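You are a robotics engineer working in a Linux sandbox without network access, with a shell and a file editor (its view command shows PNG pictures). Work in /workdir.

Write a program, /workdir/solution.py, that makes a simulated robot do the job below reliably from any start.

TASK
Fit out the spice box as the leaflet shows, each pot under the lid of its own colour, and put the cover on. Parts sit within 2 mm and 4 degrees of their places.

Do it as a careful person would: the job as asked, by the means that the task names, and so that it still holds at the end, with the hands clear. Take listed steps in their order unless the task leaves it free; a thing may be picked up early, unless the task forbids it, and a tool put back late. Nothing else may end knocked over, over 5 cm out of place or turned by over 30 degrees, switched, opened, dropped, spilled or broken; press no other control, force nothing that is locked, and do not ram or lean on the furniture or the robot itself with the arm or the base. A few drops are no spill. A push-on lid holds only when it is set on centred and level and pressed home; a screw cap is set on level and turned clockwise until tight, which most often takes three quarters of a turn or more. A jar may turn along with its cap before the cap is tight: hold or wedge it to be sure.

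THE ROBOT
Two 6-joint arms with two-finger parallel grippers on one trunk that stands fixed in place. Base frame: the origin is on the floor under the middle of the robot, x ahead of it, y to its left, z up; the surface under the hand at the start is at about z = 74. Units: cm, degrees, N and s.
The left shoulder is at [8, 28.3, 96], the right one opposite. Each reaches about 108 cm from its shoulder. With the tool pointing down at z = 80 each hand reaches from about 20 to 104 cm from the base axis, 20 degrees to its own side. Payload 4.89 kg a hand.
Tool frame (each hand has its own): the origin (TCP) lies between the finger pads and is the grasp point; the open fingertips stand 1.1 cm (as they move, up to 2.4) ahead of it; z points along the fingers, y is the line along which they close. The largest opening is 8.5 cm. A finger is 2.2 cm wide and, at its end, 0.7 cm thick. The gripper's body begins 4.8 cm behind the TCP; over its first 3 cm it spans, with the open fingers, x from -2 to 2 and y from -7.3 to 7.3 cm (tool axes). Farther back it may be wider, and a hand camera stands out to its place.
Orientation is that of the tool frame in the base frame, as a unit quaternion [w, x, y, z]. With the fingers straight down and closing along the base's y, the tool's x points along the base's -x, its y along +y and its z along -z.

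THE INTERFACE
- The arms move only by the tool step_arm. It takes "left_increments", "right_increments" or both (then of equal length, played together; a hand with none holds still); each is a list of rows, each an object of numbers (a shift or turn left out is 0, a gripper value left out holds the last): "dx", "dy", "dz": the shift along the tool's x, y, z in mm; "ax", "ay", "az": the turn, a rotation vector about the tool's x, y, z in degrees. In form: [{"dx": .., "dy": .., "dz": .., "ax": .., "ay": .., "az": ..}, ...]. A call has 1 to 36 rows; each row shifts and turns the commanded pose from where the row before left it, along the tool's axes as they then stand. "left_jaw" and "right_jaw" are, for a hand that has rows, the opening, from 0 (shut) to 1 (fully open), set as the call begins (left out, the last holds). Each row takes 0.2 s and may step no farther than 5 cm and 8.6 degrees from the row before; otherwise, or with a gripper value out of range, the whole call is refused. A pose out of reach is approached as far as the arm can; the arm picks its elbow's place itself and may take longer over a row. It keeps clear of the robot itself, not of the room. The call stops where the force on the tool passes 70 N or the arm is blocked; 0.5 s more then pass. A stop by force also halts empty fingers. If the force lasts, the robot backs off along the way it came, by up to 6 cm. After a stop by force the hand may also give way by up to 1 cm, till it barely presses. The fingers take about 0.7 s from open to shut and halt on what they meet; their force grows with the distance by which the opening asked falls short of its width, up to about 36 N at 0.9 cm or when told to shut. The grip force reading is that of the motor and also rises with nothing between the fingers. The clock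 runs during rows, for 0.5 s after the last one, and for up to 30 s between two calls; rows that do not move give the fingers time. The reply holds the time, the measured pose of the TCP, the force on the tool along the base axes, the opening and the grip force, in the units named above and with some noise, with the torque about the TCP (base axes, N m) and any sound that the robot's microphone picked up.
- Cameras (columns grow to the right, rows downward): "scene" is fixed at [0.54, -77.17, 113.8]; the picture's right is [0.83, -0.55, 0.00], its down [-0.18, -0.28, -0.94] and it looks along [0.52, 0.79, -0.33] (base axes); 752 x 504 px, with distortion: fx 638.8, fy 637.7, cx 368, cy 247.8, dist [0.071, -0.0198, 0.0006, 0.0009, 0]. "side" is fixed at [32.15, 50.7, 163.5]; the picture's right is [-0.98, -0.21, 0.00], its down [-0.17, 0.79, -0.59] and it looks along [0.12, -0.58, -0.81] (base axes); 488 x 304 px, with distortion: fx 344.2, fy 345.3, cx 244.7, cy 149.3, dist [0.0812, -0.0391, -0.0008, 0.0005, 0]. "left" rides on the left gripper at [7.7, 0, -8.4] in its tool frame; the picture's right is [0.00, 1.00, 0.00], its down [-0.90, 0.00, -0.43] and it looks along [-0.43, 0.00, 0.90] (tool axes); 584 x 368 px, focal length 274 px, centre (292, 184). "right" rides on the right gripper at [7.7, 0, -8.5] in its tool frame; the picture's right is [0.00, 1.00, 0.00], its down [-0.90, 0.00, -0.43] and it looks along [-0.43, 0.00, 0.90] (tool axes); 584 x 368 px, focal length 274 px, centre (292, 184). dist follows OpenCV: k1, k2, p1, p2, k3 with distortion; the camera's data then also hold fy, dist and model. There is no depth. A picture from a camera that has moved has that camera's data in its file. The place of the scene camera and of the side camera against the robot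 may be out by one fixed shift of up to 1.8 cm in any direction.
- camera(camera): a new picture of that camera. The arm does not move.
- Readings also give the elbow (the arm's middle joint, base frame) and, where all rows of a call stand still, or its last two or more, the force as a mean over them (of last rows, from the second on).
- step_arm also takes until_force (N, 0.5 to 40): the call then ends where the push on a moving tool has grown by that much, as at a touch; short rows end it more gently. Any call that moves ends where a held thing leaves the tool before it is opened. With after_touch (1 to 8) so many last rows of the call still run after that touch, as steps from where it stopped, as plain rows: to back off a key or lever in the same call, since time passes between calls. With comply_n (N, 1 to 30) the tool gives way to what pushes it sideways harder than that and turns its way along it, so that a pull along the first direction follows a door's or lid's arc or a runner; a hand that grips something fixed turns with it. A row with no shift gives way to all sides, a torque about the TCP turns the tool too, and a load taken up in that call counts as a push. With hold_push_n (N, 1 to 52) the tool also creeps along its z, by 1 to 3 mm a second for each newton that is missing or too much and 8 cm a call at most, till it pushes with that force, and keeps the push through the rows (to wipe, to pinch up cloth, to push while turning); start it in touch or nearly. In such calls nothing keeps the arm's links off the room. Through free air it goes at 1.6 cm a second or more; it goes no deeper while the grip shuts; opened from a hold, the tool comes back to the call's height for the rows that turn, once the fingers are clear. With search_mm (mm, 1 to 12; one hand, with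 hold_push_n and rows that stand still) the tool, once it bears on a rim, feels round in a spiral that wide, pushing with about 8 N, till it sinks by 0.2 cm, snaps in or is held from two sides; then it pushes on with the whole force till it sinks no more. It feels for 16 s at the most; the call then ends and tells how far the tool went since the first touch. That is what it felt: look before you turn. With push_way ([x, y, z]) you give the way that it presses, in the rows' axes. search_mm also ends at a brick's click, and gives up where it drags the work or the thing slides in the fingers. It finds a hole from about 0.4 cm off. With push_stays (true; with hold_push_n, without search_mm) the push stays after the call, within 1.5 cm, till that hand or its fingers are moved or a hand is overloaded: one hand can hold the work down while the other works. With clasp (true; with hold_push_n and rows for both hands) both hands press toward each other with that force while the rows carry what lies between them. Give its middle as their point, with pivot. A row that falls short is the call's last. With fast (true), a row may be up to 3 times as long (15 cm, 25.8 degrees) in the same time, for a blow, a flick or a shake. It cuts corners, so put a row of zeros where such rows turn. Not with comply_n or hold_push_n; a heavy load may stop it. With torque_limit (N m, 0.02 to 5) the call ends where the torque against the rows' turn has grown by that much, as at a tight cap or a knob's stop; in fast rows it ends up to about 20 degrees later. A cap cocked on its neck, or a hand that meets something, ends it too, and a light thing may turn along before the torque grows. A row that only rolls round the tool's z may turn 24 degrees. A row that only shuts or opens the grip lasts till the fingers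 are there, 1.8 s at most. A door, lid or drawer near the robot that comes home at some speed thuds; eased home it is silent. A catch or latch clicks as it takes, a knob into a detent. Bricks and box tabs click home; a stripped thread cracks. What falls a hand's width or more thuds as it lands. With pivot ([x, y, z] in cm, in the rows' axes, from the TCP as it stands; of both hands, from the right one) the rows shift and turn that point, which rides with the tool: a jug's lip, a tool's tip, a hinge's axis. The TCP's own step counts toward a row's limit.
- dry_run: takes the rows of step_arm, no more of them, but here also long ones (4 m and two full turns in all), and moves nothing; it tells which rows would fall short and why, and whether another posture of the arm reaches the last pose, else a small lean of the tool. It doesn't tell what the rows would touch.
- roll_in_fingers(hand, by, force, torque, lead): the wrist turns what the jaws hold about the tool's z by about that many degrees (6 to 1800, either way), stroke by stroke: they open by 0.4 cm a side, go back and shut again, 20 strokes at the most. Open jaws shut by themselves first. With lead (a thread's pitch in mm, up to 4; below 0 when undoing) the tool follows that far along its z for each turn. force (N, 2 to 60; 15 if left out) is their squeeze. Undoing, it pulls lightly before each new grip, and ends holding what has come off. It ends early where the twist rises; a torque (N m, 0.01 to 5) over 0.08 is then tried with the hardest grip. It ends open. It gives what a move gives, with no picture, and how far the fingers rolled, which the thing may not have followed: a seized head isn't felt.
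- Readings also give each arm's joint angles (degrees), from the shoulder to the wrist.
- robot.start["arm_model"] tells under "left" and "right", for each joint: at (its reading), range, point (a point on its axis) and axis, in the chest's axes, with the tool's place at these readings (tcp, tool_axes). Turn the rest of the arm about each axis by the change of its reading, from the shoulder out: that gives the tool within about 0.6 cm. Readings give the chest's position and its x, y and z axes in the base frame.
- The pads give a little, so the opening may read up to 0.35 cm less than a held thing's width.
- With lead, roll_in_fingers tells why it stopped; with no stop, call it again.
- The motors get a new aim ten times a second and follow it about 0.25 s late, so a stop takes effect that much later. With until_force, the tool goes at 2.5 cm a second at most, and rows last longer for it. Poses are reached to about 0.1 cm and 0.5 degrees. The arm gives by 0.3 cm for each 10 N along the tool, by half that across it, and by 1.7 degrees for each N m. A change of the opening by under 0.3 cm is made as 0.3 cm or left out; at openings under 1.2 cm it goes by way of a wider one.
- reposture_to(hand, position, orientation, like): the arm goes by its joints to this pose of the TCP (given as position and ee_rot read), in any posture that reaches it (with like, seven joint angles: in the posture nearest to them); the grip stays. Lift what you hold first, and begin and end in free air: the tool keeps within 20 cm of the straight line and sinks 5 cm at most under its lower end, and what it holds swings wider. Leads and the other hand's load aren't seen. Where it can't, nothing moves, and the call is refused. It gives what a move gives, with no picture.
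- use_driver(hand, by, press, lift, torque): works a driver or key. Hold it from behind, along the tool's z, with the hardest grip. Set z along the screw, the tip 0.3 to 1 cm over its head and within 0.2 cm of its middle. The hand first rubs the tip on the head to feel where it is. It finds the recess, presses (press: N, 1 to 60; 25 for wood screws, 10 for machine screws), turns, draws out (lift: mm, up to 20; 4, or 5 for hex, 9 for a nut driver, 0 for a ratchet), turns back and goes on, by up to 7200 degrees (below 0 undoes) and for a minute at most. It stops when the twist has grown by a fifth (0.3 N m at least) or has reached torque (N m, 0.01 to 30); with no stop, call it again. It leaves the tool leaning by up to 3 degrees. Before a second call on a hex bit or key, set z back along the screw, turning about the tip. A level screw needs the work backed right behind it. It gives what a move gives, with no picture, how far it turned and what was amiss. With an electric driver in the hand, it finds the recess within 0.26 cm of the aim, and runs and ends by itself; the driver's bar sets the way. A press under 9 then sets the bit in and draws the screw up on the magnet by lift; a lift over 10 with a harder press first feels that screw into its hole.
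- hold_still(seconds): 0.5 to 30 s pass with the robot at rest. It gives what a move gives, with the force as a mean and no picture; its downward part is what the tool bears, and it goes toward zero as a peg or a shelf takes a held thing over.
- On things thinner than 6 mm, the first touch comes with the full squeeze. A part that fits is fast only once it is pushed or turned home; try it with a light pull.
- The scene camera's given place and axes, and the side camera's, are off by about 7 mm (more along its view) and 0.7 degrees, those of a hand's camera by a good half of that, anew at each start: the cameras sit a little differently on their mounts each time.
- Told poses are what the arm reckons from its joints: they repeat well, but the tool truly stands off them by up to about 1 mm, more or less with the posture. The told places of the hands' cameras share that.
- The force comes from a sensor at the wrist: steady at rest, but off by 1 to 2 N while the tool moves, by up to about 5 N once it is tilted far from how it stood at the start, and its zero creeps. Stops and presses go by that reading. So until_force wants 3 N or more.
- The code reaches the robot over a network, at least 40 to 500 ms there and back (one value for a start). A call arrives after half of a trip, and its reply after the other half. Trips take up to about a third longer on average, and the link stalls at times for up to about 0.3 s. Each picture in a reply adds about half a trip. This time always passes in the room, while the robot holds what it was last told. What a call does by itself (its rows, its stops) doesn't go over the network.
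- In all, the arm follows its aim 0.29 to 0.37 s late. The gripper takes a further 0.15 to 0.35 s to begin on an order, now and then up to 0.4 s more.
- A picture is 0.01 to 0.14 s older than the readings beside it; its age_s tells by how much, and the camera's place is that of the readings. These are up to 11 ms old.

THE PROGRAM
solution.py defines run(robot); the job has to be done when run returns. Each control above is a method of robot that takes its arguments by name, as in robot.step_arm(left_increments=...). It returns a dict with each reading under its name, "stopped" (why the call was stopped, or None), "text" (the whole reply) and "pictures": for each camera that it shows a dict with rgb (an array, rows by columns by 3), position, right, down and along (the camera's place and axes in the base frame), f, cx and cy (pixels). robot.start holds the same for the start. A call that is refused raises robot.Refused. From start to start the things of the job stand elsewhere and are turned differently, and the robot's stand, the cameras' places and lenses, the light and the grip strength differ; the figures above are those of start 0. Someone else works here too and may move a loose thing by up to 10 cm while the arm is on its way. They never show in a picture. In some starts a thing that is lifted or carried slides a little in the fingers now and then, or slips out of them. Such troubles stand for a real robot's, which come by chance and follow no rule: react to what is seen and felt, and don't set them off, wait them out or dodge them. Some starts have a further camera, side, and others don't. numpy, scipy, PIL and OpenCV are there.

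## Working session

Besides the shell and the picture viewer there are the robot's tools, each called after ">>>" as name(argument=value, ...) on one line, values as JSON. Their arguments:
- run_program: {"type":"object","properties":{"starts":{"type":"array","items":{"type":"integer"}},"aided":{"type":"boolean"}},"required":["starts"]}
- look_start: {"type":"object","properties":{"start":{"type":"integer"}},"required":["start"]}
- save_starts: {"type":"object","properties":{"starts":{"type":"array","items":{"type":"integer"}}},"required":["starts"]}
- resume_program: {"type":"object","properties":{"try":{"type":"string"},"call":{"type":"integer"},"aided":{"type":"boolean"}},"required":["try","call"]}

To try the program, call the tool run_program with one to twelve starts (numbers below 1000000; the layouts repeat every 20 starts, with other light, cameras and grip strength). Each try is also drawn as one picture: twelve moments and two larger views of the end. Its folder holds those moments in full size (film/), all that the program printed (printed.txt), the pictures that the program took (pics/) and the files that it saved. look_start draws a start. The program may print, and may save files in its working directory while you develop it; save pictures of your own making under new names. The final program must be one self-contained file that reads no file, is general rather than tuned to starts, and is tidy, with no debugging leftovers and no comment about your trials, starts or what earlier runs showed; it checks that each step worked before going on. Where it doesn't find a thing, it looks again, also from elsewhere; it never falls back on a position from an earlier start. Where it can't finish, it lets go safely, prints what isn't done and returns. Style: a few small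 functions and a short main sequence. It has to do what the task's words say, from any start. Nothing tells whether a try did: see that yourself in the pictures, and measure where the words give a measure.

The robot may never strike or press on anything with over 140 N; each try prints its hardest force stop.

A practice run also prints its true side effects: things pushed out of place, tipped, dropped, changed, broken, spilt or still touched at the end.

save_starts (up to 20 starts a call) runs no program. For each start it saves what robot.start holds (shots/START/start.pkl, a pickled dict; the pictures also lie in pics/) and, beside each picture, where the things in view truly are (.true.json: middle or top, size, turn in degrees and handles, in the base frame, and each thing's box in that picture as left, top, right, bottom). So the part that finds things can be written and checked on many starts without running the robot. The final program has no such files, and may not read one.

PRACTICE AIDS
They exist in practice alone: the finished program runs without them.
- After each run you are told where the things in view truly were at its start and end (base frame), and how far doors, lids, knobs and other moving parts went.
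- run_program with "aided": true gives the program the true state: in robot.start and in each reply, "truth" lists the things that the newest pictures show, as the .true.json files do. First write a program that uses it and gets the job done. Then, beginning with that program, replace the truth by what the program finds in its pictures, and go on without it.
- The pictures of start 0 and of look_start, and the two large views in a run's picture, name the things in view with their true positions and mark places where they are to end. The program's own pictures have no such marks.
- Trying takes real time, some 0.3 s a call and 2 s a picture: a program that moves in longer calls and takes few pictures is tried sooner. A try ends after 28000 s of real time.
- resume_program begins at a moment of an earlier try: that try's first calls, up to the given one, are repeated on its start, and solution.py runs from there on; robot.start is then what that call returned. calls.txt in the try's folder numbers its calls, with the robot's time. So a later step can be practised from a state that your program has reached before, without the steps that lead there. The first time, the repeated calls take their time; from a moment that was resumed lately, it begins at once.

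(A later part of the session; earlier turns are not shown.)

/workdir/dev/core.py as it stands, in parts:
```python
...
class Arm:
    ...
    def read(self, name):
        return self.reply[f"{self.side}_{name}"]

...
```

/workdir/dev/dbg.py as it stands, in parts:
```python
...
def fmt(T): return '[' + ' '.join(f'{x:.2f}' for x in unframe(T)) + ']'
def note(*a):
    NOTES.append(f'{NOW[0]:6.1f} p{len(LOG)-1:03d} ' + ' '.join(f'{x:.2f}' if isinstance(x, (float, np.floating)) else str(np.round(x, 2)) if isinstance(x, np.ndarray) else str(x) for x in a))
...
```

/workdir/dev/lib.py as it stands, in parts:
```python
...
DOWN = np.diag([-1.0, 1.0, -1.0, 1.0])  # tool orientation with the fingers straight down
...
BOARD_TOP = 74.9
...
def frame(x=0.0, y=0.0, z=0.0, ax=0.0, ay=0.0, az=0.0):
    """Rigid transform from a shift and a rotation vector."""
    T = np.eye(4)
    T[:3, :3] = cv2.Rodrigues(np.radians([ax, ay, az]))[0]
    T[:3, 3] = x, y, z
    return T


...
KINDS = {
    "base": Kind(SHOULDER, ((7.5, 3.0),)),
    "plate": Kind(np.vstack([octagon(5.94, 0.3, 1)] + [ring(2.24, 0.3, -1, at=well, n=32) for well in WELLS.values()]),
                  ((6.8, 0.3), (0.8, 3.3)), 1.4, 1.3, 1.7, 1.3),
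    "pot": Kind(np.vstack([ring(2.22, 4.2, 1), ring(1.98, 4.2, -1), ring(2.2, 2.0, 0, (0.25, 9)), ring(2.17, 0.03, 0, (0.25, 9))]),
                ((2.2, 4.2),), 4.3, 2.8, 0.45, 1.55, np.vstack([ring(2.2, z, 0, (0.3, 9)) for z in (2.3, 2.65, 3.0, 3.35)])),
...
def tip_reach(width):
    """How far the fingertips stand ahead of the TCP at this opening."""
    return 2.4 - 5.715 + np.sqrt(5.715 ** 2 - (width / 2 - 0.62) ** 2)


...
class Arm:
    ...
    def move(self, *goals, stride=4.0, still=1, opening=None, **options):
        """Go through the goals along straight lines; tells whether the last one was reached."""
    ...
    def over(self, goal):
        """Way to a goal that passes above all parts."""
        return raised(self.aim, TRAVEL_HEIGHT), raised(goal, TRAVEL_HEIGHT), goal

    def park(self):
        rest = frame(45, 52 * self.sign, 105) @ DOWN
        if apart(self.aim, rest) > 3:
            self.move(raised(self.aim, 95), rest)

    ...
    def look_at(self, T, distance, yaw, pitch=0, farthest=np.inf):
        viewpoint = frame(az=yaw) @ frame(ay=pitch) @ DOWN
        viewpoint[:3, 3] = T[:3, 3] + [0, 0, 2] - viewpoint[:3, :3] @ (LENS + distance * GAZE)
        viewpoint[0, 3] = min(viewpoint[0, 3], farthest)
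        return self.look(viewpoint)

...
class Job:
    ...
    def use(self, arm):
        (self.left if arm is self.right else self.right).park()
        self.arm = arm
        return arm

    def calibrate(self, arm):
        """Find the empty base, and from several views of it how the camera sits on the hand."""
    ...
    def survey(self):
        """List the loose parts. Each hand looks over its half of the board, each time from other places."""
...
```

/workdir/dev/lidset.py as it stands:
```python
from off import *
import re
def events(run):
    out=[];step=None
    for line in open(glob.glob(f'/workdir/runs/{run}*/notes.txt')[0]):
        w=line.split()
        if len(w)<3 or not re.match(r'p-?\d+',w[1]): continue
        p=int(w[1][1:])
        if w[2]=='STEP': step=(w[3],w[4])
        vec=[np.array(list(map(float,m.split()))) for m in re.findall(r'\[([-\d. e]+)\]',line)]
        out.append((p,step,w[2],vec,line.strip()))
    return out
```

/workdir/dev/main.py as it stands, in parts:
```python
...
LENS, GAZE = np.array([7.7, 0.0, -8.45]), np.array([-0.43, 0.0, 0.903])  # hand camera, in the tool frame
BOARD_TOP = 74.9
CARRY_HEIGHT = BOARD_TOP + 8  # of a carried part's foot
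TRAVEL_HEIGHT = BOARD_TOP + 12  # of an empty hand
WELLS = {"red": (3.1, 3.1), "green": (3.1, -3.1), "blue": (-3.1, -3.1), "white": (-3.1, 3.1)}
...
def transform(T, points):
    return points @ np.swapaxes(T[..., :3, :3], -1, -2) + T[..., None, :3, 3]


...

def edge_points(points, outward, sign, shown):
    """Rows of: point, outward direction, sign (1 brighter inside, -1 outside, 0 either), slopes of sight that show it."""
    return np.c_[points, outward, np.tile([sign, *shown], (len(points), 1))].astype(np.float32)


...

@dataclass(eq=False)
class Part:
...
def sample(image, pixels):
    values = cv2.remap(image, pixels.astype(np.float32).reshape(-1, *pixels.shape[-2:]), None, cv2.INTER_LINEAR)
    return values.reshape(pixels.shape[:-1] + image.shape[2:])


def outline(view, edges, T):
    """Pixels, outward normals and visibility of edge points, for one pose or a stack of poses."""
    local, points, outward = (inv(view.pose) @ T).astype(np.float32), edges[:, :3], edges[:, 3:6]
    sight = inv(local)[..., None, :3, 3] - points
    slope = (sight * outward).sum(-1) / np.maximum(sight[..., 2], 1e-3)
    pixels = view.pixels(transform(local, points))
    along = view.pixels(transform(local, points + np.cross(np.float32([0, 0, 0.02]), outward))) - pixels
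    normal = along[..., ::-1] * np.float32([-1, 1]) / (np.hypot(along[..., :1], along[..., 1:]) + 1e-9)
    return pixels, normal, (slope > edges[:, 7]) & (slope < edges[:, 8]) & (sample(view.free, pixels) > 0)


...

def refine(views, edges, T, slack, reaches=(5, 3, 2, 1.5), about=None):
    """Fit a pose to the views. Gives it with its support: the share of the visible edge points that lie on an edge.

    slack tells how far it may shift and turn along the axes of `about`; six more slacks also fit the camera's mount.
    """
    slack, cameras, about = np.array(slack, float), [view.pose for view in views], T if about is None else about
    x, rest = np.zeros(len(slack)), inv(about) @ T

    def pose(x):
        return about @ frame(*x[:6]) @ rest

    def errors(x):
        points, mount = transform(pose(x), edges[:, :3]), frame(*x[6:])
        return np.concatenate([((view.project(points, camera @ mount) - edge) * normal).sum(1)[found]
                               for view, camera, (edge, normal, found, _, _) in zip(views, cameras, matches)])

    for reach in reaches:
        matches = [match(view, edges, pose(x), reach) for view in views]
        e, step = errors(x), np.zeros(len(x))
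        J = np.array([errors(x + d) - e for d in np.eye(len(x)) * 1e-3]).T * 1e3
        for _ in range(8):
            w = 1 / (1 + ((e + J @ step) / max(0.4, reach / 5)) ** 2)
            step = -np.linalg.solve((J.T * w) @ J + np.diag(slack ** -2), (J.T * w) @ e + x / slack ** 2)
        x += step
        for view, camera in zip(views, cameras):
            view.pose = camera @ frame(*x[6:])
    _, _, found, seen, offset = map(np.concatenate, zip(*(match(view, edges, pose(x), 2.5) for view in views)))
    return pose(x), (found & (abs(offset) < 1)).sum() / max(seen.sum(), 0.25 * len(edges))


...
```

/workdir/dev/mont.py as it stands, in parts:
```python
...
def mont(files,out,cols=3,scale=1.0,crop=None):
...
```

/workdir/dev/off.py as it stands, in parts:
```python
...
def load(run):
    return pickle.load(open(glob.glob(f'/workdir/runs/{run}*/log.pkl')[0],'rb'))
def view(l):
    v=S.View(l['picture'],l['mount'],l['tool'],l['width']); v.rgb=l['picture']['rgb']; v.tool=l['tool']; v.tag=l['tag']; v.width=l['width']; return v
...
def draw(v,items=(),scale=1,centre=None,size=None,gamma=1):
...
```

```bash
cd /workdir; grep -n "STEP lid" -A200 runs/008_start27/notes.txt | grep -v found | grep -v unreach | cut -c1-150 | sed -n 8,110p
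```

```text
132- 692.9 p105   centred 1 [ 0.02 -0.03]
133- 696.0 p105   down (0, 0) [-0.03 -0.01 -0.00 -0.08 -0.10 0.16] stopped in row 12 (left hand): the force on the tool changed by as muc
134: 699.8 p105 STEP lid red
135- 705.0 p107  inspect [81.50 2.96 78.80 0.64 1.01 -0.60] 0.62 moved [-0.06 -0.05 -0.06 0.60 1.07 0.00]
136- 705.0 p107  sits [-0.04 -0.06] -0.11 -0.01
137: 705.0 p107 STEP lid green
138- 715.4 p109  inspect [62.84 -35.34 74.84 -0.25 -1.73 -0.03] 0.91 moved [-0.04 -0.05 0.17 -1.35 3.70 0.00]
139- 715.4 p109  grasp 0.00 [0.00 0.00 3.65 0.00 0.00 0.03]
140- 718.6 p110  pre [-0.01 -0.00 -0.01 -0.01 0.08 0.00] 0.81
141- 724.5 p110  grip 1.41 21.10 [1.6, 1.3, 0.7]
142- 730.2 p111  hold [0.09 -0.16 -0.22 2.37 10.56 6.26] 0.94 1.41
143- 730.2 p111  base [-0.02 0.04 -0.00 -0.00 -0.00 0.17] 0.92
144- 740.3 p111   centred 5 [-0.   -0.06]
145- 742.0 p111   down (0, 0) [0.01 -0.05 0.51 -0.28 0.10 -0.02] stopped in row 5 (right hand): the force on the tool changed by as muc
146- 743.8 p112  hold [-0.01 0.01 -0.07 0.01 1.00 -0.40] 0.87 1.41
147- 743.8 p112  base [0.01 0.05 -0.00 -0.00 0.00 0.04] 0.75
148- 747.9 p112   centred 0 [ 0. -0.]
149- 750.0 p112   down (0, 0) [0.02 -0.05 0.60 0.10 0.10 0.00] stopped in row 7 (right hand): the force on the tool changed by as muc
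150- 751.8 p113  hold [-0.00 -0.01 0.01 -0.01 -0.08 0.09] 0.88 1.41
151- 751.8 p113  base [0.01 -0.03 0.00 0.00 -0.00 -0.11] 0.75
152- 756.8 p113   centred 1 [0.03 0.01]
153- 759.0 p113   down (0.1, 0) [0.00 -0.00 0.59 0.14 0.02 0.11] stopped in row 8 (right hand): the force on the tool changed by as muc
154- 760.8 p114  hold [-0.00 0.00 -0.01 -0.00 -0.23 -0.10] 0.88 1.41
155- 760.8 p114  base [-0.19 0.02 -0.00 0.00 0.00 -0.02] 0.69
156- 768.9 p114   centred 4 [-0.01 -0.05]
157- 770.9 p114   down (0, 0.1) [0.05 -0.03 0.56 -0.15 -0.24 -0.37] stopped in row 7 (right hand): the force on the tool changed by as muc
158- 772.7 p115  hold [0.00 -0.02 0.02 0.00 -0.33 -0.02] 0.82 1.41
159- 772.7 p115  base [-0.03 -0.03 -0.00 0.00 0.00 0.31] 0.75
160- 776.8 p115   centred 0 [ 0.   -0.01]
161- 779.1 p115   down (-0.1, 0) [0.01 0.03 0.38 -0.18 0.11 0.35] stopped in row 9 (right hand): the force on the tool changed by as muc
162- 780.9 p116  hold [-0.00 -0.01 -0.03 0.01 0.10 -0.25] 0.65 1.41
163- 780.9 p116  base [0.03 0.00 0.00 -0.00 -0.00 -0.08] 0.75
164- 785.0 p116   centred 0 [ 0.02 -0.  ]
165- 787.6 p116   down (0, -0.1) [-0.01 0.01 0.37 0.15 0.24 -0.10] stopped in row 10 (right hand): the force on the tool changed by as mu
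166- 789.4 p117  hold [0.00 0.02 0.00 0.01 0.46 0.06] 0.81 1.41
167- 789.4 p117  base [-0.07 -0.01 -0.00 0.00 0.00 0.15] 0.69
168- 795.5 p117   centred 2 [0.01 0.03]
169- 797.9 p117   down (0.13, 0.13) [0.01 -0.06 0.39 0.15 0.01 0.10] stopped in row 9 (right hand): the force on the tool changed by as muc
170- 799.7 p118  hold [0.00 -0.00 0.02 -0.00 -0.03 0.12] 0.83 1.41
171- 799.7 p118  base [0.02 0.02 0.00 -0.00 -0.00 -0.05] 0.62
172- 805.7 p118   centred 2 [ 0.03 -0.01]
173- 808.2 p118   down (-0.13, -0.13) [0.00 -0.00 0.37 -0.00 -0.26 -0.11] stopped in row 9 (right hand): the force on the tool changed by as muc
174- 810.0 p119  hold [0.00 0.01 0.00 0.01 -0.22 -0.04] 0.81 1.37
175- 810.0 p119  base [0.02 0.00 0.00 -0.00 -0.00 -0.25] 0.69
176- 815.1 p119   centred 1 [-0.02  0.02]
177- 817.1 p119   down (0.13, -0.13) [0.08 -0.03 0.58 -0.03 -0.14 0.14] stopped in row 7 (right hand): the force on the tool changed by as muc
178- 818.9 p120  hold [-0.00 -0.01 -0.03 0.01 0.02 -0.20] 0.71 1.37
179- 818.9 p120  base [0.20 -0.01 0.00 -0.00 -0.00 0.06] 0.75
180- 822.9 p120   centred 0 [0.04 0.01]
181- 825.2 p120   down (-0.13, 0.13) [-0.02 -0.02 0.46 -0.18 -0.14 -0.05] stopped in row 8 (right hand): the force on the tool changed by as muc
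182- 825.2 p120 MISHAP the lid does not go in
188: 893.6 p132 STEP lid green
189- 921.4 p134  inspect [86.02 -12.94 74.91 0.11 0.57 0.01] 0.86 moved [-0.04 0.07 -0.00 -1.25 -1.31 0.00]
190- 921.4 p134  grasp 0.00 [0.00 0.00 3.65 0.00 0.00 -0.00]
191- 923.5 p135  pre [-0.01 -0.01 -0.00 -0.02 0.03 0.00] 0.90
192- 929.4 p135  grip 1.41 21.20 [1.0, 0.0, 1.0]
193- 933.4 p136  hold [0.00 -0.12 0.02 0.01 0.09 0.10] 0.84 1.41
194- 933.4 p136  base [0.03 -0.03 -0.00 -0.00 -0.00 -0.16] 0.97
195- 942.5 p136   centred 5 [-0.01 -0.02]
196- 946.5 p136   down (0, 0) [0.06 0.03 -0.03 0.42 -0.15 -0.18] stopped in row 13 (right hand): the force on the tool changed by as mu
197: 950.4 p136 STEP lid green
198- 955.9 p138  inspect [81.64 -3.22 78.79 -0.00 0.17 -0.38] 0.69 moved [0.05 -0.01 -0.15 -0.13 0.47 -0.00]
199- 955.9 p138  sits [ 0.06 -0.01] -0.16 -0.13
200: 955.9 p138 STEP lid blue
201- 962.1 p140  inspect [60.45 -19.94 74.73 3.01 -28.34 0.04] 0.88 moved [0.03 -0.10 -0.11 0.45 -2.68 0.00]
202- 962.1 p140  grasp 0.00 [0.00 0.00 3.65 -0.00 0.00 -0.77]
203- 965.1 p141  pre [0.08 -0.05 -0.00 -0.12 0.02 0.00] 0.92
204- 970.9 p141  grip 1.41 20.70 [0.1, 1.0, 1.4]
205- 975.9 p142  hold [0.00 -0.12 0.05 0.02 0.32 0.16] 0.68 1.41
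206- 975.9 p142  base [0.02 -0.05 -0.00 -0.00 0.00 0.20] 1.00
207- 979.9 p142   centred 0 [ 0.04 -0.  ]
208- 983.4 p142   down (0, 0) [0.04 0.05 -0.26 0.17 0.01 -0.03] 
209- 985.1 p143  hold [0.00 -0.04 0.01 0.01 0.01 0.22] 0.79 1.41
210- 985.1 p143  base [-0.00 0.00 -0.00 -0.00 0.00 -0.18] 1.00
211- 993.3 p143   centred 4 [-0.02  0.05]
212- 996.7 p143   down (0, 0) [0.04 0.00 -0.25 0.04 0.02 0.15] 
213- 998.5 p144  hold [0.00 -0.00 -0.01 0.01 -0.16 0.14] 0.84 1.41
214- 998.5 p144  base [0.04 0.00 0.00 0.00 0.00 -0.01] 1.00
215-1003.5 p144   centred 1 [-0.03 -0.03]
216-1006.9 p144   down (0.1, 0) [0.04 0.02 -0.25 0.03 -0.14 0.16] 
217-1008.8 p145  hold [0.00 -0.01 -0.02 0.01 -0.18 0.06] 0.84 1.41
218-1008.8 p145  base [-0.01 -0.01 -0.00 -0.00 0.00 -0.01] 1.00
219-1014.9 p145   centred 2 [0.01 0.03]
220-1018.3 p145   down (0, 0.1) [0.02 0.00 -0.22 -0.21 -0.20 0.17] 
221:1022.6 p145 STEP lid blue
222-1028.1 p147  inspect [75.49 -3.18 78.93 -4.41 -7.63 -0.29] 0.55 moved [0.06 -0.07 0.04 -4.52 -7.34 -0.01]
223-1028.1 p147  sits [-0.05  0.09] -0.30 0.36
224:1028.1 p147 STEP lid white
225-1039.7 p149  inspect [82.96 11.60 74.73 -0.19 2.63 0.02] 0.97 moved [0.04 0.07 -0.05 -0.92 1.79 -0.00]
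226-1039.7 p149  grasp 0.00 [0.00 0.00 3.65 0.00 -0.00 -0.02]
227-1041.9 p150  pre [-0.00 0.01 -0.00 -0.01 0.02 -0.00] 0.98
228-1047.7 p150  grip 1.41 20.70 [0.3, 0.6, 1.2]
229-1051.7 p151  hold [-0.26 -0.14 0.28 -0.12 -1.98 -2.40] 0.56 1.41
230-1051.7 p151  base [0.02 -0.01 -0.00 0.00 -0.00 -0.06] 1.00
231-1056.8 p151   centred 1 [0.05 0.  ]
232-1059.2 p151   down (0, 0) [-0.05 -0.01 0.18 0.13 0.03 -0.82] stopped in row 9 (left hand): the force on the tool changed by as much
233:1063.0 p151 STEP lid white
234-1068.5 p153  inspect [75.08 2.93 79.24 -2.87 12.08 2.61] 0.73 moved [-0.31 -0.09 0.39 -2.62 12.20 -0.02]
235-1068.5 p153  sits [-0.13 -0.05] -0.11 0.84
236-1068.5 p153  grasp 0.24 [0.00 -0.00 3.65 -0.00 -0.00 -2.90]
237-1070.7 p154  pre [0.08 0.04 -0.00 0.07 0.06 -0.00] 0.75
238-1076.5 p154  grip 1.37 20.90 [-0.5, 1.4, -0.7]
239-1079.7 p155  hold [-0.00 -0.09 -0.05 0.00 0.66 0.26] 1.00 1.37
```

```bash
cd /workdir/dev; python3 - <<'E'
from lidset import *
ims=[]
for run,p in (('008_start27',113),('008_start27',114),('008_start28',41),('008_start22',66)):
    l=load(run)[p]; v=view(l)
    im=draw(v,[(S.SHOULDER,l['base'])],2)
    ims.append(im[:640,200:1000])
mont(ims,'/workdir/pics/a.png',2)
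E
```

```text
(no output)
```

View /workdir/pics/a.png

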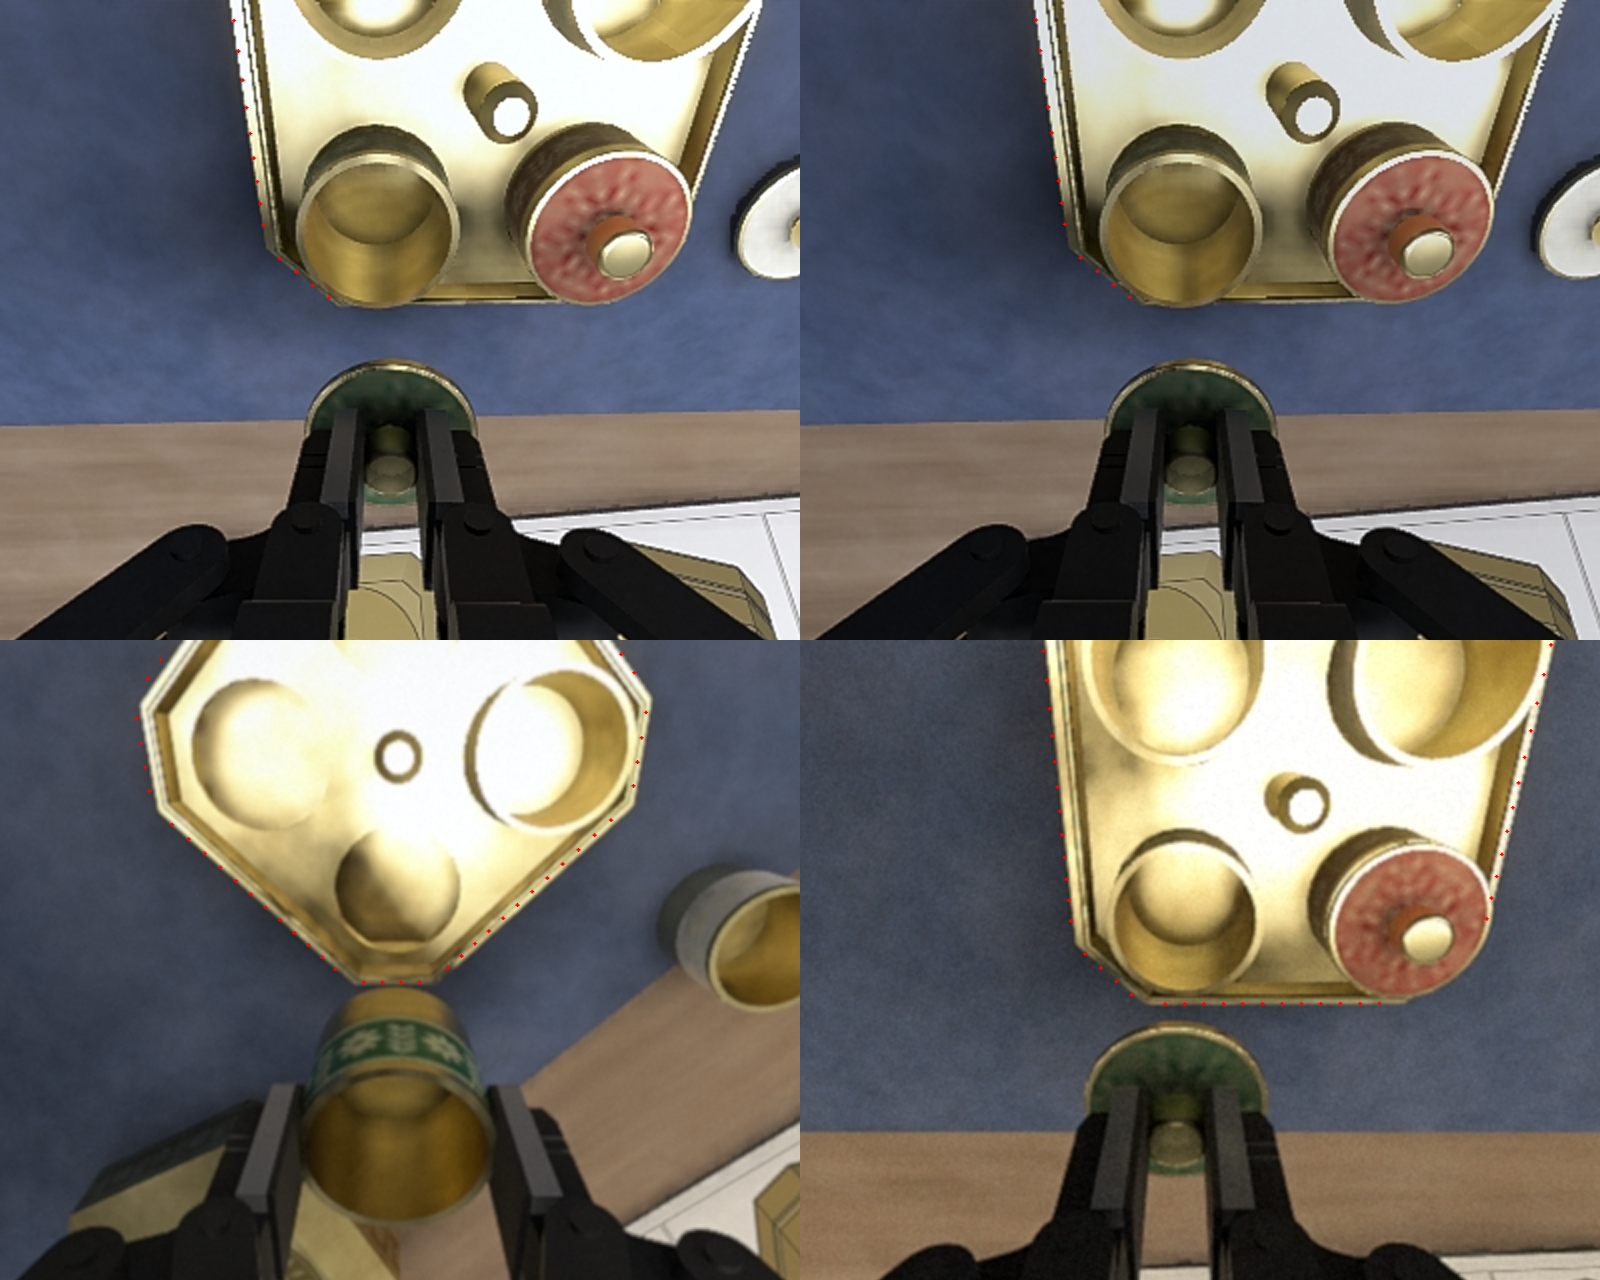

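```bash
cd /workdir/dev; cp main.py main_v1.py; cat > prologue.txt <<'E'

def upset(robot, wanted):
    """Practice only: lay some parts on their side or back."""
    arms = {s: Arm(robot, s) for s in ('left', 'right')}
    things = {}
    for cam in ('scene', 'left', 'right'):
        for t in robot.camera(camera=cam)['truth']: things[t['name']] = t
    for t in robot.start['truth']: things.setdefault(t['name'], t)
    board = np.array(next(t for n, t in things.items() if 'felt' in n)['centre'][:2])
    ps = [t for n, t in things.items() if 'pot' in n or 'plate' in n or 'cover' in n or 'base' in n]
    def room(t):
        return min(norm(np.subtract(t['centre'], o['centre'])[:2]) - o['size'][0] / 2 for o in ps if o is not t)
    for kind, turn in wanted:
        c = [t for t in ps if t['name'].endswith(kind) and t.get('tilt', 0) < 3 and 'done' not in t and t['centre'][0] < board[0] + 12]
        if not c: continue
        t = max(c, key=room); t['done'] = 1
        x, y, z = t['centre']; k = KINDS[kind]
        side = 'left' if y > board[1] else 'right'; arm = arms[side]
        arms['left' if side == 'right' else 'right'].park()
        P = frame(x, y, z - t['size'][2] / 2)
        g = 25 if kind == 'pot' else 32
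        tool = P @ frame(z=k.tip + 1.1 * np.sin(np.radians(g)), az=90 * arm.sign) @ frame(ay=-g) @ frame(z=tip_reach(k.grip)) @ DOWN
        arm.move(*arm.over(tool @ frame(z=-5)), opening=k.grip + 2)
        arm.move(tool, stride=1); arm.move(opening=0, still=6)
        hold = inv(arm.pose) @ P
        note('UPSET', t['name'], turn, arm.width, fmt(tool))
        Q = frame(x, y, BOARD_TOP + 4.5) @ frame(az=90 * arm.sign) @ frame(ay=turn) @ frame(z=-t['size'][2] / 2)
        arm.move(frame(z=4) @ arm.aim, Q @ inv(hold), stride=2)
        arm.move(frame(z=-2.0) @ arm.aim, stride=.5, until_force=5)
        arm.move(opening=6.5, still=6)
        arm.move(arm.aim @ frame(z=-5), frame(z=12) @ arm.aim, frame(x, y, 98) @ DOWN, opening=8.5)
    robot.start = robot.hold_still(seconds=1)
E
cat > exp.txt <<'E'

def _run(robot):
    upset(robot, [('lid', 100), ('lid', 102), ('pot', 90), ('pot', 95)])
    job = Job(robot)
    for arm in job.arms: job.calibrate(arm)
    job.survey()
    seen = {}
    for arm in job.arms:
        for t in robot.camera(camera=arm.side)['truth'] + robot.camera(camera='scene')['truth']: seen[t['name']] = t
    for t in seen.values():
        if t.get('tilt', 0) > 60:
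            arm = job.use(job.left if t['centre'][1] > job.board[1] else job.right)
            for yaw in (-70, 0, 70):
                arm.look_at(frame(*t['centre'][:2], BOARD_TOP), 19, yaw)
            note('TIPPED', t)
E
cat main.py dbg.py prologue.txt exp.txt > ../solution.py
python3 - <<'E'
import lib as S, numpy as np
from numpy.linalg import inv
for g in (-25,65):
    T=S.frame(az=90)@S.frame(ay=g)@S.DOWN; print(g,'z',T[:3,2].round(2),'x(cam)',T[:3,0].round(2))
E
```

```text
-25 z [ 0.    0.42 -0.91] x(cam) [-0.   -0.91 -0.42]
65 z [-0.   -0.91 -0.42] x(cam) [-0.   -0.42  0.91]
```

```bash
cd /workdir/dev; sed -i "s|P = frame(x, y, z - t\['size'\]\[2\] / 2)|P = frame(x, y, z - t['size'][2] / 2, az=90 * arm.sign)|; s|np.radians(g)), az=90 \* arm.sign)|np.radians(g)))|" prologue.txt; grep -n "P = \|tool = " prologue.txt; cat main.py dbg.py prologue.txt exp.txt > ../solution.py
```

```text
20:        P = frame(x, y, z - t['size'][2] / 2, az=90 * arm.sign)
22:        tool = P @ frame(z=k.tip + 1.1 * np.sin(np.radians(g))) @ frame(ay=-g) @ frame(z=tip_reach(k.grip)) @ DOWN
```

>>> run_program(starts=[22,25,26], aided=true)

```text
start 22: the program ran to its end; ended at 269 s after 107 calls; force stops 0; side effects: none; picture: runs/010_start22/film.png
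truly, at the start (base frame, cm): well plate middle [63.4, 35.7, 76.5], turned -40.0 degrees; red spice pot middle [38.6, -4.4, 77.0], turned -109.0 degrees; red pot lid middle [58.9, 22.2, 76.0], turned 148.0 degrees; green spice pot middle [68.4, 1.6, 76.8], turned 2.0 degrees; green pot lid middle [50.8, -21.2, 76.0], turned -57.0 degrees; blue spice pot middle [42.3, 14.7, 77.0], turned 46.0 degrees; blue pot lid middle [43.1, -33.1, 75.7], turned 2.0 degrees; white spice pot middle [59.6, -11.3, 77.0], turned -86.0 degrees; white pot lid middle [50.2, 34.5, 76.0], turned 70.0 degrees; spice box cover middle [65.3, -28.5, 78.2], turned -90.0 degrees; spice box base middle [53.5, 5.0, 76.4], turned -90.0 degrees; blue felt board middle [51.5, 5.0, 74.4], turned -90.0 degrees; brass paperweight middle [52.0, 67.5, 74.8], turned 100.0 degrees; green trinket case middle [62.0, 71.0, 74.8], turned -96.0 degrees; spice box leaflet middle [85.8, 7.5, 87.3], turned -86.0 degrees; red pill case middle [43.0, 67.5, 74.9], turned 90.0 degrees
truly, at the end (base frame, cm): well plate middle [63.4, 35.7, 76.5], turned -40.0 degrees; red spice pot middle [40.0, -4.6, 77.1], turned 180.0 degrees; red pot lid middle [59.4, 18.9, 76.0], turned 161.0 degrees; green spice pot middle [68.4, 1.6, 76.8], turned 2.0 degrees; green pot lid middle [51.2, -18.1, 76.0], turned -66.0 degrees; blue spice pot middle [42.3, 14.7, 77.0], turned 46.0 degrees; blue pot lid middle [43.1, -33.1, 75.7], turned 2.0 degrees; white spice pot middle [58.0, -12.5, 77.1], turned -4.0 degrees; white pot lid middle [50.2, 34.5, 76.0], turned 70.0 degrees; spice box cover middle [65.8, -29.4, 78.2], turned -90.0 degrees; spice box base middle [53.5, 5.0, 76.4], turned -90.0 degrees; blue felt board middle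 [51.5, 5.0, 74.4], turned -90.0 degrees; red pill case middle [43.0, 67.5, 74.9], turned 90.0 degrees; spice box leaflet middle [85.8, 7.5, 87.3], turned -86.0 degrees; brass paperweight middle [52.0, 67.5, 74.8], turned 100.0 degrees; brown mailer right inner wall middle [48.0, 75.3, 74.1], turned to 0.0 degrees (shut 90.0, open 0.0)
truly, parts that move: brown mailer right inner wall turns from 90 (shut) to 0 (open) degrees: 0 at the start, 0 to 0 on the way, 0 at the end; brown mailer right wall top turns from 90 (shut) to 0 (open) degrees: 0 at the start, 0 to 0 on the way, 0 at the end; brown mailer right outer wall turns from 90 (shut) to 0 (open) degrees: -0 at the start, -0 to -0 on the way, -0 at the end; brown mailer right back ear turns from 90 (shut) to 0 (open) degrees: 0 at the start, 0 to 0 on the way, 0 at the end

start 25: the program ran to its end; ended at 281 s after 107 calls; force stops 0; side effects: none; picture: runs/010_start25/film.png
truly, at the start (base frame, cm): well plate middle [55.9, 17.0, 76.5], turned -105.0 degrees; red spice pot middle [42.4, 10.3, 77.0], turned -34.0 degrees; red pot lid middle [31.5, -3.6, 76.0], turned -30.0 degrees; green spice pot middle [43.8, 28.8, 76.6], turned -3.0 degrees; green pot lid middle [36.7, -20.3, 76.0], turned -62.0 degrees; blue spice pot middle [59.8, -2.5, 77.0], turned 27.0 degrees; blue pot lid middle [43.8, -34.7, 76.0], turned -119.0 degrees; white spice pot middle [50.7, 5.1, 77.0], turned -116.0 degrees; white pot lid middle [35.1, 25.1, 76.0], turned -142.0 degrees; spice box cover middle [58.8, -30.5, 78.4], turned -112.0 degrees; spice box leaflet middle [81.9, -7.1, 87.3], turned -86.0 degrees; spice box base middle [48.5, -10.0, 76.4], turned -90.0 degrees; blue felt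 board middle [46.5, -10.0, 74.4], turned -90.0 degrees
truly, at the end (base frame, cm): well plate middle [55.9, 17.0, 76.5], turned -105.0 degrees; red spice pot middle [42.0, 10.6, 77.1], turned 0.0 degrees; red pot lid middle [31.8, -6.7, 76.0], turned -23.0 degrees; green spice pot middle [43.9, 29.9, 76.1], turned -5.0 degrees; green pot lid middle [36.6, -17.1, 76.0], turned -61.0 degrees; blue spice pot middle [59.8, -2.5, 77.0], turned 27.0 degrees; blue pot lid middle [43.8, -34.7, 76.0], turned -119.0 degrees; white spice pot middle [50.7, 5.2, 77.1], turned 180.0 degrees; white pot lid middle [35.1, 25.1, 76.0], turned -142.0 degrees; spice box cover middle [58.8, -30.5, 78.4], turned -112.0 degrees; spice box base middle [48.5, -10.0, 76.4], turned -90.0 degrees; blue felt board middle [46.5, -10.0, 74.4], turned -90.0 degrees; spice box leaflet middle [81.9, -7.1, 87.3], turned -86.0 degrees
truly, parts that move: brown mailer right inner wall turns from 90 (shut) to 0 (open) degrees: 0 at the start, 0 to 0 on the way, 0 at the end

start 26: the program ran to its end; ended at 249 s after 107 calls; force stops 0; side effects: none; picture: runs/010_start26/film.png
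truly, at the start (base frame, cm): well plate middle [77.1, 24.9, 76.5], turned -170.0 degrees; red spice pot middle [64.7, -36.6, 77.0], turned 37.0 degrees; red pot lid middle [57.5, 0.7, 76.0], turned -124.0 degrees; green spice pot middle [65.2, 23.4, 77.0], turned -92.0 degrees; green pot lid middle [79.8, -16.1, 76.0], turned -111.0 degrees; blue spice pot middle [56.6, -10.1, 77.0], turned -156.0 degrees; blue pot lid middle [57.5, -33.7, 76.0], turned 163.0 degrees; white spice pot middle [81.9, 9.0, 77.0], turned -148.0 degrees; white pot lid middle [59.9, 34.3, 75.1], turned 150.0 degrees; spice box cover middle [83.4, -36.2, 78.4], turned 86.0 degrees; red pill case middle [63.0, 57.5, 74.9], turned 90.0 degrees; brass paperweight middle [72.0, 57.5, 74.8], turned 100.0 degrees; spice box base middle [73.5, -5.0, 76.4], turned -90.0 degrees; blue felt board middle [71.5, -5.0, 74.4], turned -90.0 degrees; green trinket case middle [82.0, 61.0, 74.8], turned -96.0 degrees; brown mailer right inner wall middle [68.0, 65.3, 74.1], turned to 0.0 degrees (shut 90.0, open 0.0)
truly, at the end (base frame, cm): well plate middle [77.1, 24.9, 76.5], turned -170.0 degrees; red spice pot middle [64.7, -36.6, 77.0], turned 37.0 degrees; red pot lid middle [57.9, -2.6, 76.0], turned -119.0 degrees; green spice pot middle [65.2, 23.4, 77.0], turned -92.0 degrees; green pot lid middle [79.8, -16.1, 76.0], turned -111.0 degrees; blue spice pot middle [56.9, -10.1, 77.1], turned -180.0 degrees; blue pot lid middle [57.5, -33.7, 76.0], turned 163.0 degrees; white spice pot middle [82.4, 9.3, 77.1], turned -180.0 degrees; white pot lid middle [60.2, 32.8, 75.7], turned 156.0 degrees; spice box cover middle [83.4, -36.2, 78.4], turned 86.0 degrees; spice box base middle [73.5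, -5.0, 76.4], turned -90.0 degrees; blue felt board middle [71.5, -5.0, 74.4], turned -90.0 degrees; spice box leaflet middle [104.9, 3.6, 87.3], turned -93.0 degrees
truly, parts that move: brown mailer right inner wall turns from 90 (shut) to 0 (open) degrees: 0 at the start, 0 to 0 on the way, 0 at the end; brown mailer right wall top turns from 90 (shut) to 0 (open) degrees: 0 at the start, 0 to 0 on the way, 0 at the end; brown mailer right front ear turns from 90 (shut) to 0 (open) degrees: -0 at the start, -0 to -0 on the way, -0 at the end; brown mailer right outer wall turns from 90 (shut) to 0 (open) degrees: -0 at the start, -0 to -0 on the way, -0 at the end
```

```bash
cd /workdir/dev; for s in 22 25 26; do grep -v "found\|overview" ../runs/010_start$s/notes.txt | cut -c1-200; done; python3 - <<'E'
from lidset import *
ims=[]
for run in ('010_start22','010_start25','010_start26'):
    L=load(run)
    for l in L[26:]:
        ims.append(draw(view(l),[],2,(292,190),110))
mont(ims,'/workdir/pics/a.png',6)
E
```

```text
  12.2 p-01 UPSET green pot lid 100 1.36 [50.80 -19.93 78.77 109.16 109.16 -31.30]
  37.5 p-01 UPSET red pot lid 102 1.36 [58.90 20.93 78.77 -109.16 109.16 31.30]
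  63.3 p-01 UPSET red spice pot 90 4.35 [38.60 -3.47 80.15 113.44 113.44 -25.15]
  85.4 p-01 UPSET white spice pot 95 4.35 [59.60 -10.37 80.15 113.44 113.44 -25.15]
  85.4 p-01 SHORT right [59.66 -14.65 80.03 -83.64 -83.65 -58.57] [ 0.7  0.3 -0.4 -0.9 -2.9 -0.6] None
 123.8 p006 calibrated [53.64 5.10 75.00 0.13 -0.26 -0.20] 0.84 [0.24 -0.25 0.65 0.04 -0.22 0.45]
 154.6 p013 calibrated [53.62 5.07 74.82 0.06 -0.26 0.29] 0.88 [0.34 -0.04 -0.48 0.03 -0.08 0.10]
 254.6 p028 TIPPED {'name': 'red spice pot', 'centre': [40.0, -4.6, 77.1], 'size': [4.4, 4.4, 4.2], 'yaw': 180.0, 'tilt': 90, 'foot_top_z': [74.0, 80.2]}
 268.1 p031 TIPPED {'name': 'white spice pot', 'centre': [58.0, -12.5, 77.1], 'size': [4.4, 4.4, 4.2], 'yaw': -4.0, 'tilt': 90, 'foot_top_z': [74.1, 80.1]}
  13.5 p-01 UPSET red pot lid 100 1.40 [31.50 -4.87 78.77 -109.16 109.16 31.30]
  41.2 p-01 UPSET green pot lid 102 1.40 [36.70 -19.03 78.77 109.16 109.16 -31.30]
  67.8 p-01 UPSET red spice pot 90 4.36 [42.40 9.37 80.15 -113.44 113.44 25.15]
  90.7 p-01 UPSET white spice pot 95 4.40 [50.70 4.17 80.15 -113.44 113.44 25.15]
 136.0 p006 calibrated [48.57 -10.10 75.00 -0.09 -0.09 0.27] 0.87 [-0.21 -0.30 0.95 0.10 0.10 -0.48]
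 166.4 p013 calibrated [48.58 -10.11 74.84 -0.08 -0.18 0.59] 0.88 [0.02 0.49 -0.38 0.23 0.45 -0.44]
 265.9 p028 TIPPED {'name': 'red spice pot', 'centre': [42.0, 10.6, 77.1], 'size': [4.4, 4.4, 4.2], 'yaw': 0.0, 'tilt': 90, 'foot_top_z': [74.0, 80.2]}
 279.9 p031 TIPPED {'name': 'white spice pot', 'centre': [50.7, 5.2, 77.1], 'size': [4.4, 4.4, 4.2], 'yaw': 180.0, 'tilt': 90, 'foot_top_z': [74.2, 80.0]}
  11.3 p-01 UPSET white pot lid 100 1.40 [59.90 33.03 77.87 -109.16 109.16 31.30]
  33.1 p-01 UPSET red pot lid 102 1.35 [57.50 -0.57 78.77 -109.16 109.16 31.30]
  54.7 p-01 UPSET white spice pot 90 4.37 [81.90 8.07 80.15 -113.44 113.44 25.15]
  80.2 p-01 UPSET blue spice pot 95 4.32 [56.60 -9.17 80.15 113.44 113.44 -25.15]
 115.1 p006 calibrated [73.40 -5.11 74.95 -0.12 -0.32 0.19] 0.87 [-0.32 0.17 -0.01 0.14 -0.03 -0.22]
 141.4 p013 calibrated [73.44 -5.12 74.86 -0.04 -0.12 -0.11] 0.88 [0.05 0.22 0.60 0.04 0.04 0.26]
 233.2 p028 TIPPED {'name': 'blue spice pot', 'centre': [56.9, -10.1, 77.1], 'size': [4.4, 4.4, 4.2], 'yaw': -180.0, 'tilt': 90, 'foot_top_z': [74.3, 79.9]}
 248.5 p031 TIPPED {'name': 'white spice pot', 'centre': [82.4, 9.3, 77.1], 'size': [4.4, 4.4, 4.2], 'yaw': -180.0, 'tilt': 90, 'foot_top_z': [74.0, 80.2]}
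```

View /workdir/pics/a.png

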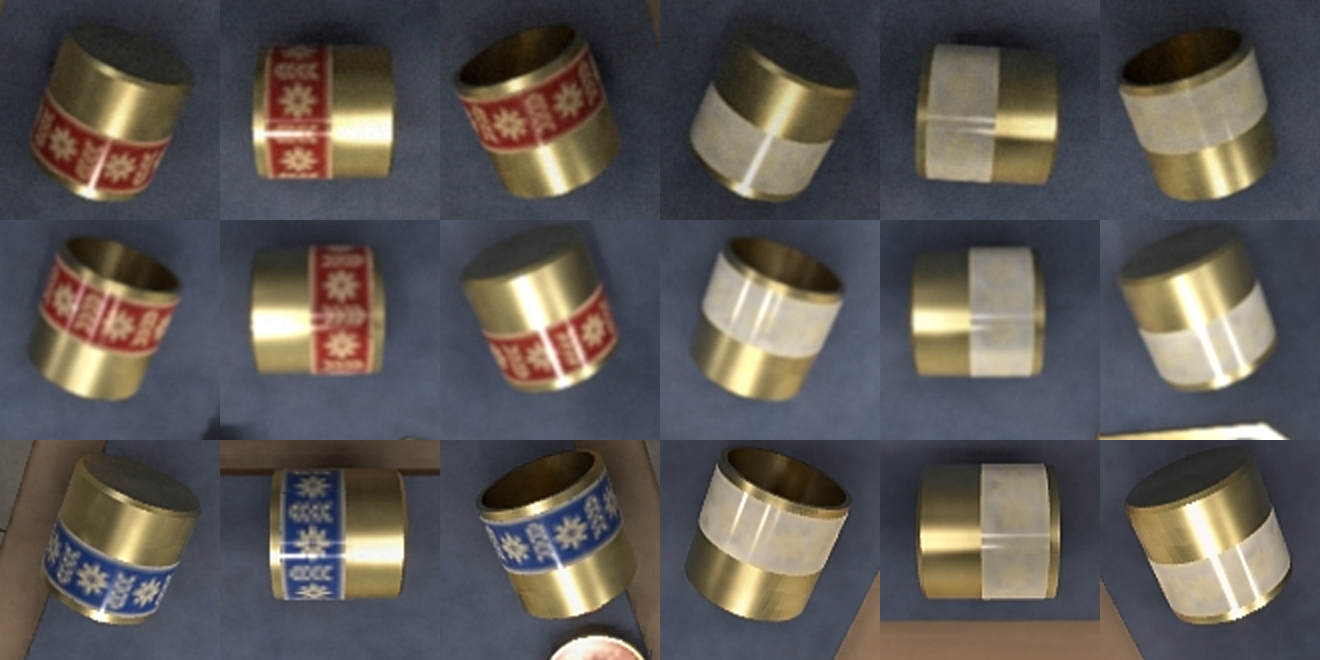

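```bash
cd /workdir/dev; python3 - <<'E'
s=open('main.py').read()
a=s.index('def edge_points('); b=s.index('@dataclass(eq=False)')
s=s[:a]+'''def edge_points(points, outward, along, contrast, shown):
    """Rows of: point, outward direction, direction of the edge, up, contrast, range of sight angles that show it.

    Sight angles count from up towards outward. The contrast tells what the picture does on the way outward.
    """
    columns = points, outward, along, np.cross(outward, along), np.tile([contrast, *shown], (len(points), 1))
    return np.hstack(columns).astype(np.float32)


def spokes(n):
    angle = np.arange(n) * 2 * np.pi / n
    return np.c_[np.cos(angle), np.sin(angle), np.zeros(n)]


def ring(radius, z, contrast=ANY, shown=(-85, 85), at=(0, 0), n=40):
    return edge_points(spokes(n) * radius + [*at, z], spokes(n), np.cross(UP, spokes(n)), contrast, shown)


def flanks(radius, heights):
    """The two sides of a cylinder: lines all round it, each shown only to a sight that grazes it."""
    return np.vstack([edge_points(spokes(24) * radius + z * UP, spokes(24), np.tile(way * UP, (24, 1)), ANY, (-7.5, 7.5))
                      for z in heights for way in (-1, 1)])


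def octagon(half, z, contrast=ANY, shown=(-85, 85)):
    """Square with cut corners."""
    corner = half + 1.2
    side = corner * 2 ** 0.5 - half
    points, outward = [], []
    for k in range(8):
        reach, length, n = (corner, (half - side) / 2 ** 0.5, 4) if k % 2 else (half, side, 12)
        R = frame(az=45 * k)[:3, :3]
        points += [R @ (reach, 0.9 * s * length, z) for s in np.linspace(-1, 1, 2 * n + 1)[1::2]]
        outward += [R[:, 0]] * n
    return edge_points(points, outward, np.cross(UP, outward), contrast, shown)


@dataclass
class Kind:
    edges: np.ndarray  # the first ones are its main rim
    bodies: tuple  # radius and height of the cylinders that it fills
    grip: float = 0  # width where it is held
    tip: float = 0  # height of the fingertips there
    seat: float = 0  # height over the base's foot when fitted
    depth: float = 0  # way from the mouth of its place down to the seat
    paint: np.ndarray = None  # coloured points; only the round parts have them
    tipped: tuple = ()  # the other ways it can lie: tilt and height of its foot


SHOULDER = octagon(6.63, 2.38, DARKER, (-29, 85))
EMPTY_BASE = np.vstack([SHOULDER, octagon(5.61, 0.45, DARKER, (-85, -8.5)), octagon(6.0, 1.7, DARKER, (-85, -17))])
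PLATE = np.vstack([octagon(5.94, 0.3, DARKER)] + [ring(2.24, 0.3, LIGHTER, at=well, n=32) for well in WELLS.values()])
POT = np.vstack([ring(2.22, 4.2, DARKER, (-80, 50)), ring(1.98, 4.2, LIGHTER, (-80, 80)), ring(2.2, 4.17, ANY, (90, 166)),
                 ring(2.2, 3.8, OFF_BRASS, (35, 145)), ring(2.2, 2.05, ONTO_BRASS, (14, 166)), ring(2.15, 0.03, ANY, (14, 260)),
                 flanks(2.2, (0.6, 1.5, 2.5, 3.4))])
LID = np.vstack([ring(2.2, 0.87, DARKER), ring(2.03, 0.97, ONTO_BRASS, (-70, 85)), ring(0.68, 2.08, ANY, (-85, 6), n=20),
                 ring(2.2, 0.6, ANY, (110, 200)), ring(1.92, 0, ANY, (110, 260))])
COVER = np.vstack([octagon(6.61, 3.2, ANY, (-45, 85)), octagon(4.82, 4.6), ring(4.6, 4.6, LIGHTER, n=56)])
KINDS = {
    "base": Kind(SHOULDER, ((7.5, 3.0),)),
    "plate": Kind(PLATE, ((6.8, 0.3), (0.8, 3.3)), 1.4, 1.3, 1.7, 1.3),
    "pot": Kind(POT, ((2.2, 4.2),), 4.3, 2.8, 0.45, 1.55,
                np.vstack([ring(2.2, z, ANY, (17, 163)) for z in (2.3, 2.65, 3.0, 3.35)]), ((90, 2.2), (180, 4.2))),
    "lid": Kind(LID, ((2.2, 1.0), (0.7, 2.2)), 1.4, 1.25, 4.03, 0.6,
                np.vstack([ring(r, 1.0, ANY, (angle, 85)) for r, angle in ((1.1, -17), (1.4, -29), (1.7, -39))]), ((142, 2.05),)),
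    "cover": Kind(COVER, ((7.5, 4.6), (1.1, 7.0)), 2.2, 5.0, 2.33, 0.6),
}


'''+s[b:]
s=s.replace('''BOARD_TOP = 74.9
''','''UP = np.array([0.0, 0.0, 1.0])
ANY, LIGHTER, DARKER, ONTO_BRASS, OFF_BRASS = 0, 1, -1, 2, -2  # kinds of contrast across an edge
BOARD_TOP = 74.9
''')
a=s.index('def outline('); b=s.index('def refine(')
s=s[:a]+'''def shown(edges, eye):
    """Which edge points face an eye, or each of a stack of eyes, given in the part's frame."""
    out, up = (eye @ way.T - (edges[:, :3] * way).sum(1) for way in (edges[:, 3:6], edges[:, 9:12]))
    return (np.degrees(np.arctan2(out, up)) - edges[:, 13]) % 360 < edges[:, 14] - edges[:, 13]


def outline(view, edges, T):
    """Pixels, outward normals and visibility of edge points, for one pose or a stack of poses."""
    local = (inv(view.pose) @ T).astype(np.float32)
    pixels = view.pixels(transform(local, edges[:, :3]))
    along = view.pixels(transform(local, edges[:, :3] + 0.02 * edges[:, 6:9])) - pixels
    normal = along[..., ::-1] * np.float32([-1, 1]) / (np.hypot(along[..., :1], along[..., 1:]) + 1e-9)
    return pixels, normal, shown(edges, inv(local)[..., :3, 3]) & (sample(view.free, pixels) > 0)


def match(view, edges, T, reach):
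    """For each edge point, the clearest edge of the picture within reach pixels along its normal."""
    pixels, normal, seen = outline(view, edges, T)
    steps = np.arange(-reach - 1.0, reach + 1.01, 0.25)
    profile = sample(view.image, pixels[:, None] + steps[:, None] * normal[:, None])
    change, steps, contrast = profile[:, 4:] - profile[:, :-4], steps[2:-2], edges[:, 12:13]
    lighter, yellower = np.maximum(np.sign(contrast) * [change.mean(2), change @ (1, 1, -2)], 0)
    strength = np.where(contrast == ANY, np.sqrt((change ** 2).mean(2)), np.hypot(lighter, yellower * (abs(contrast) == ONTO_BRASS)))
    best = (strength * np.exp(-0.5 * (steps / reach) ** 2)).argmax(1)
    peak = strength[np.arange(len(best)), best]
    weight = np.clip(strength - 0.6 * peak[:, None], 0, None) * (abs(steps - steps[best, None]) < 1.3)
    offset = (weight * steps).sum(1) / (weight.sum(1) + 1e-9)
    return pixels + offset[:, None] * normal, normal, seen & (peak > 4) & (abs(offset) < reach), seen, offset


'''+s[b:]
s=s.replace("max(seen.sum(), 0.25 * len(edges))","max(seen.sum(), 0.3 * shown(edges, UP * 20).sum())")
open('main.py','w').write(s)
E
grep -n "len(edges)" main.py
```

```text
260:    return total / (count + 0.5 * len(edges))
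282:    scores, fits = likeness(views, edges[::max(2, len(edges) // 50)], poses), []
```

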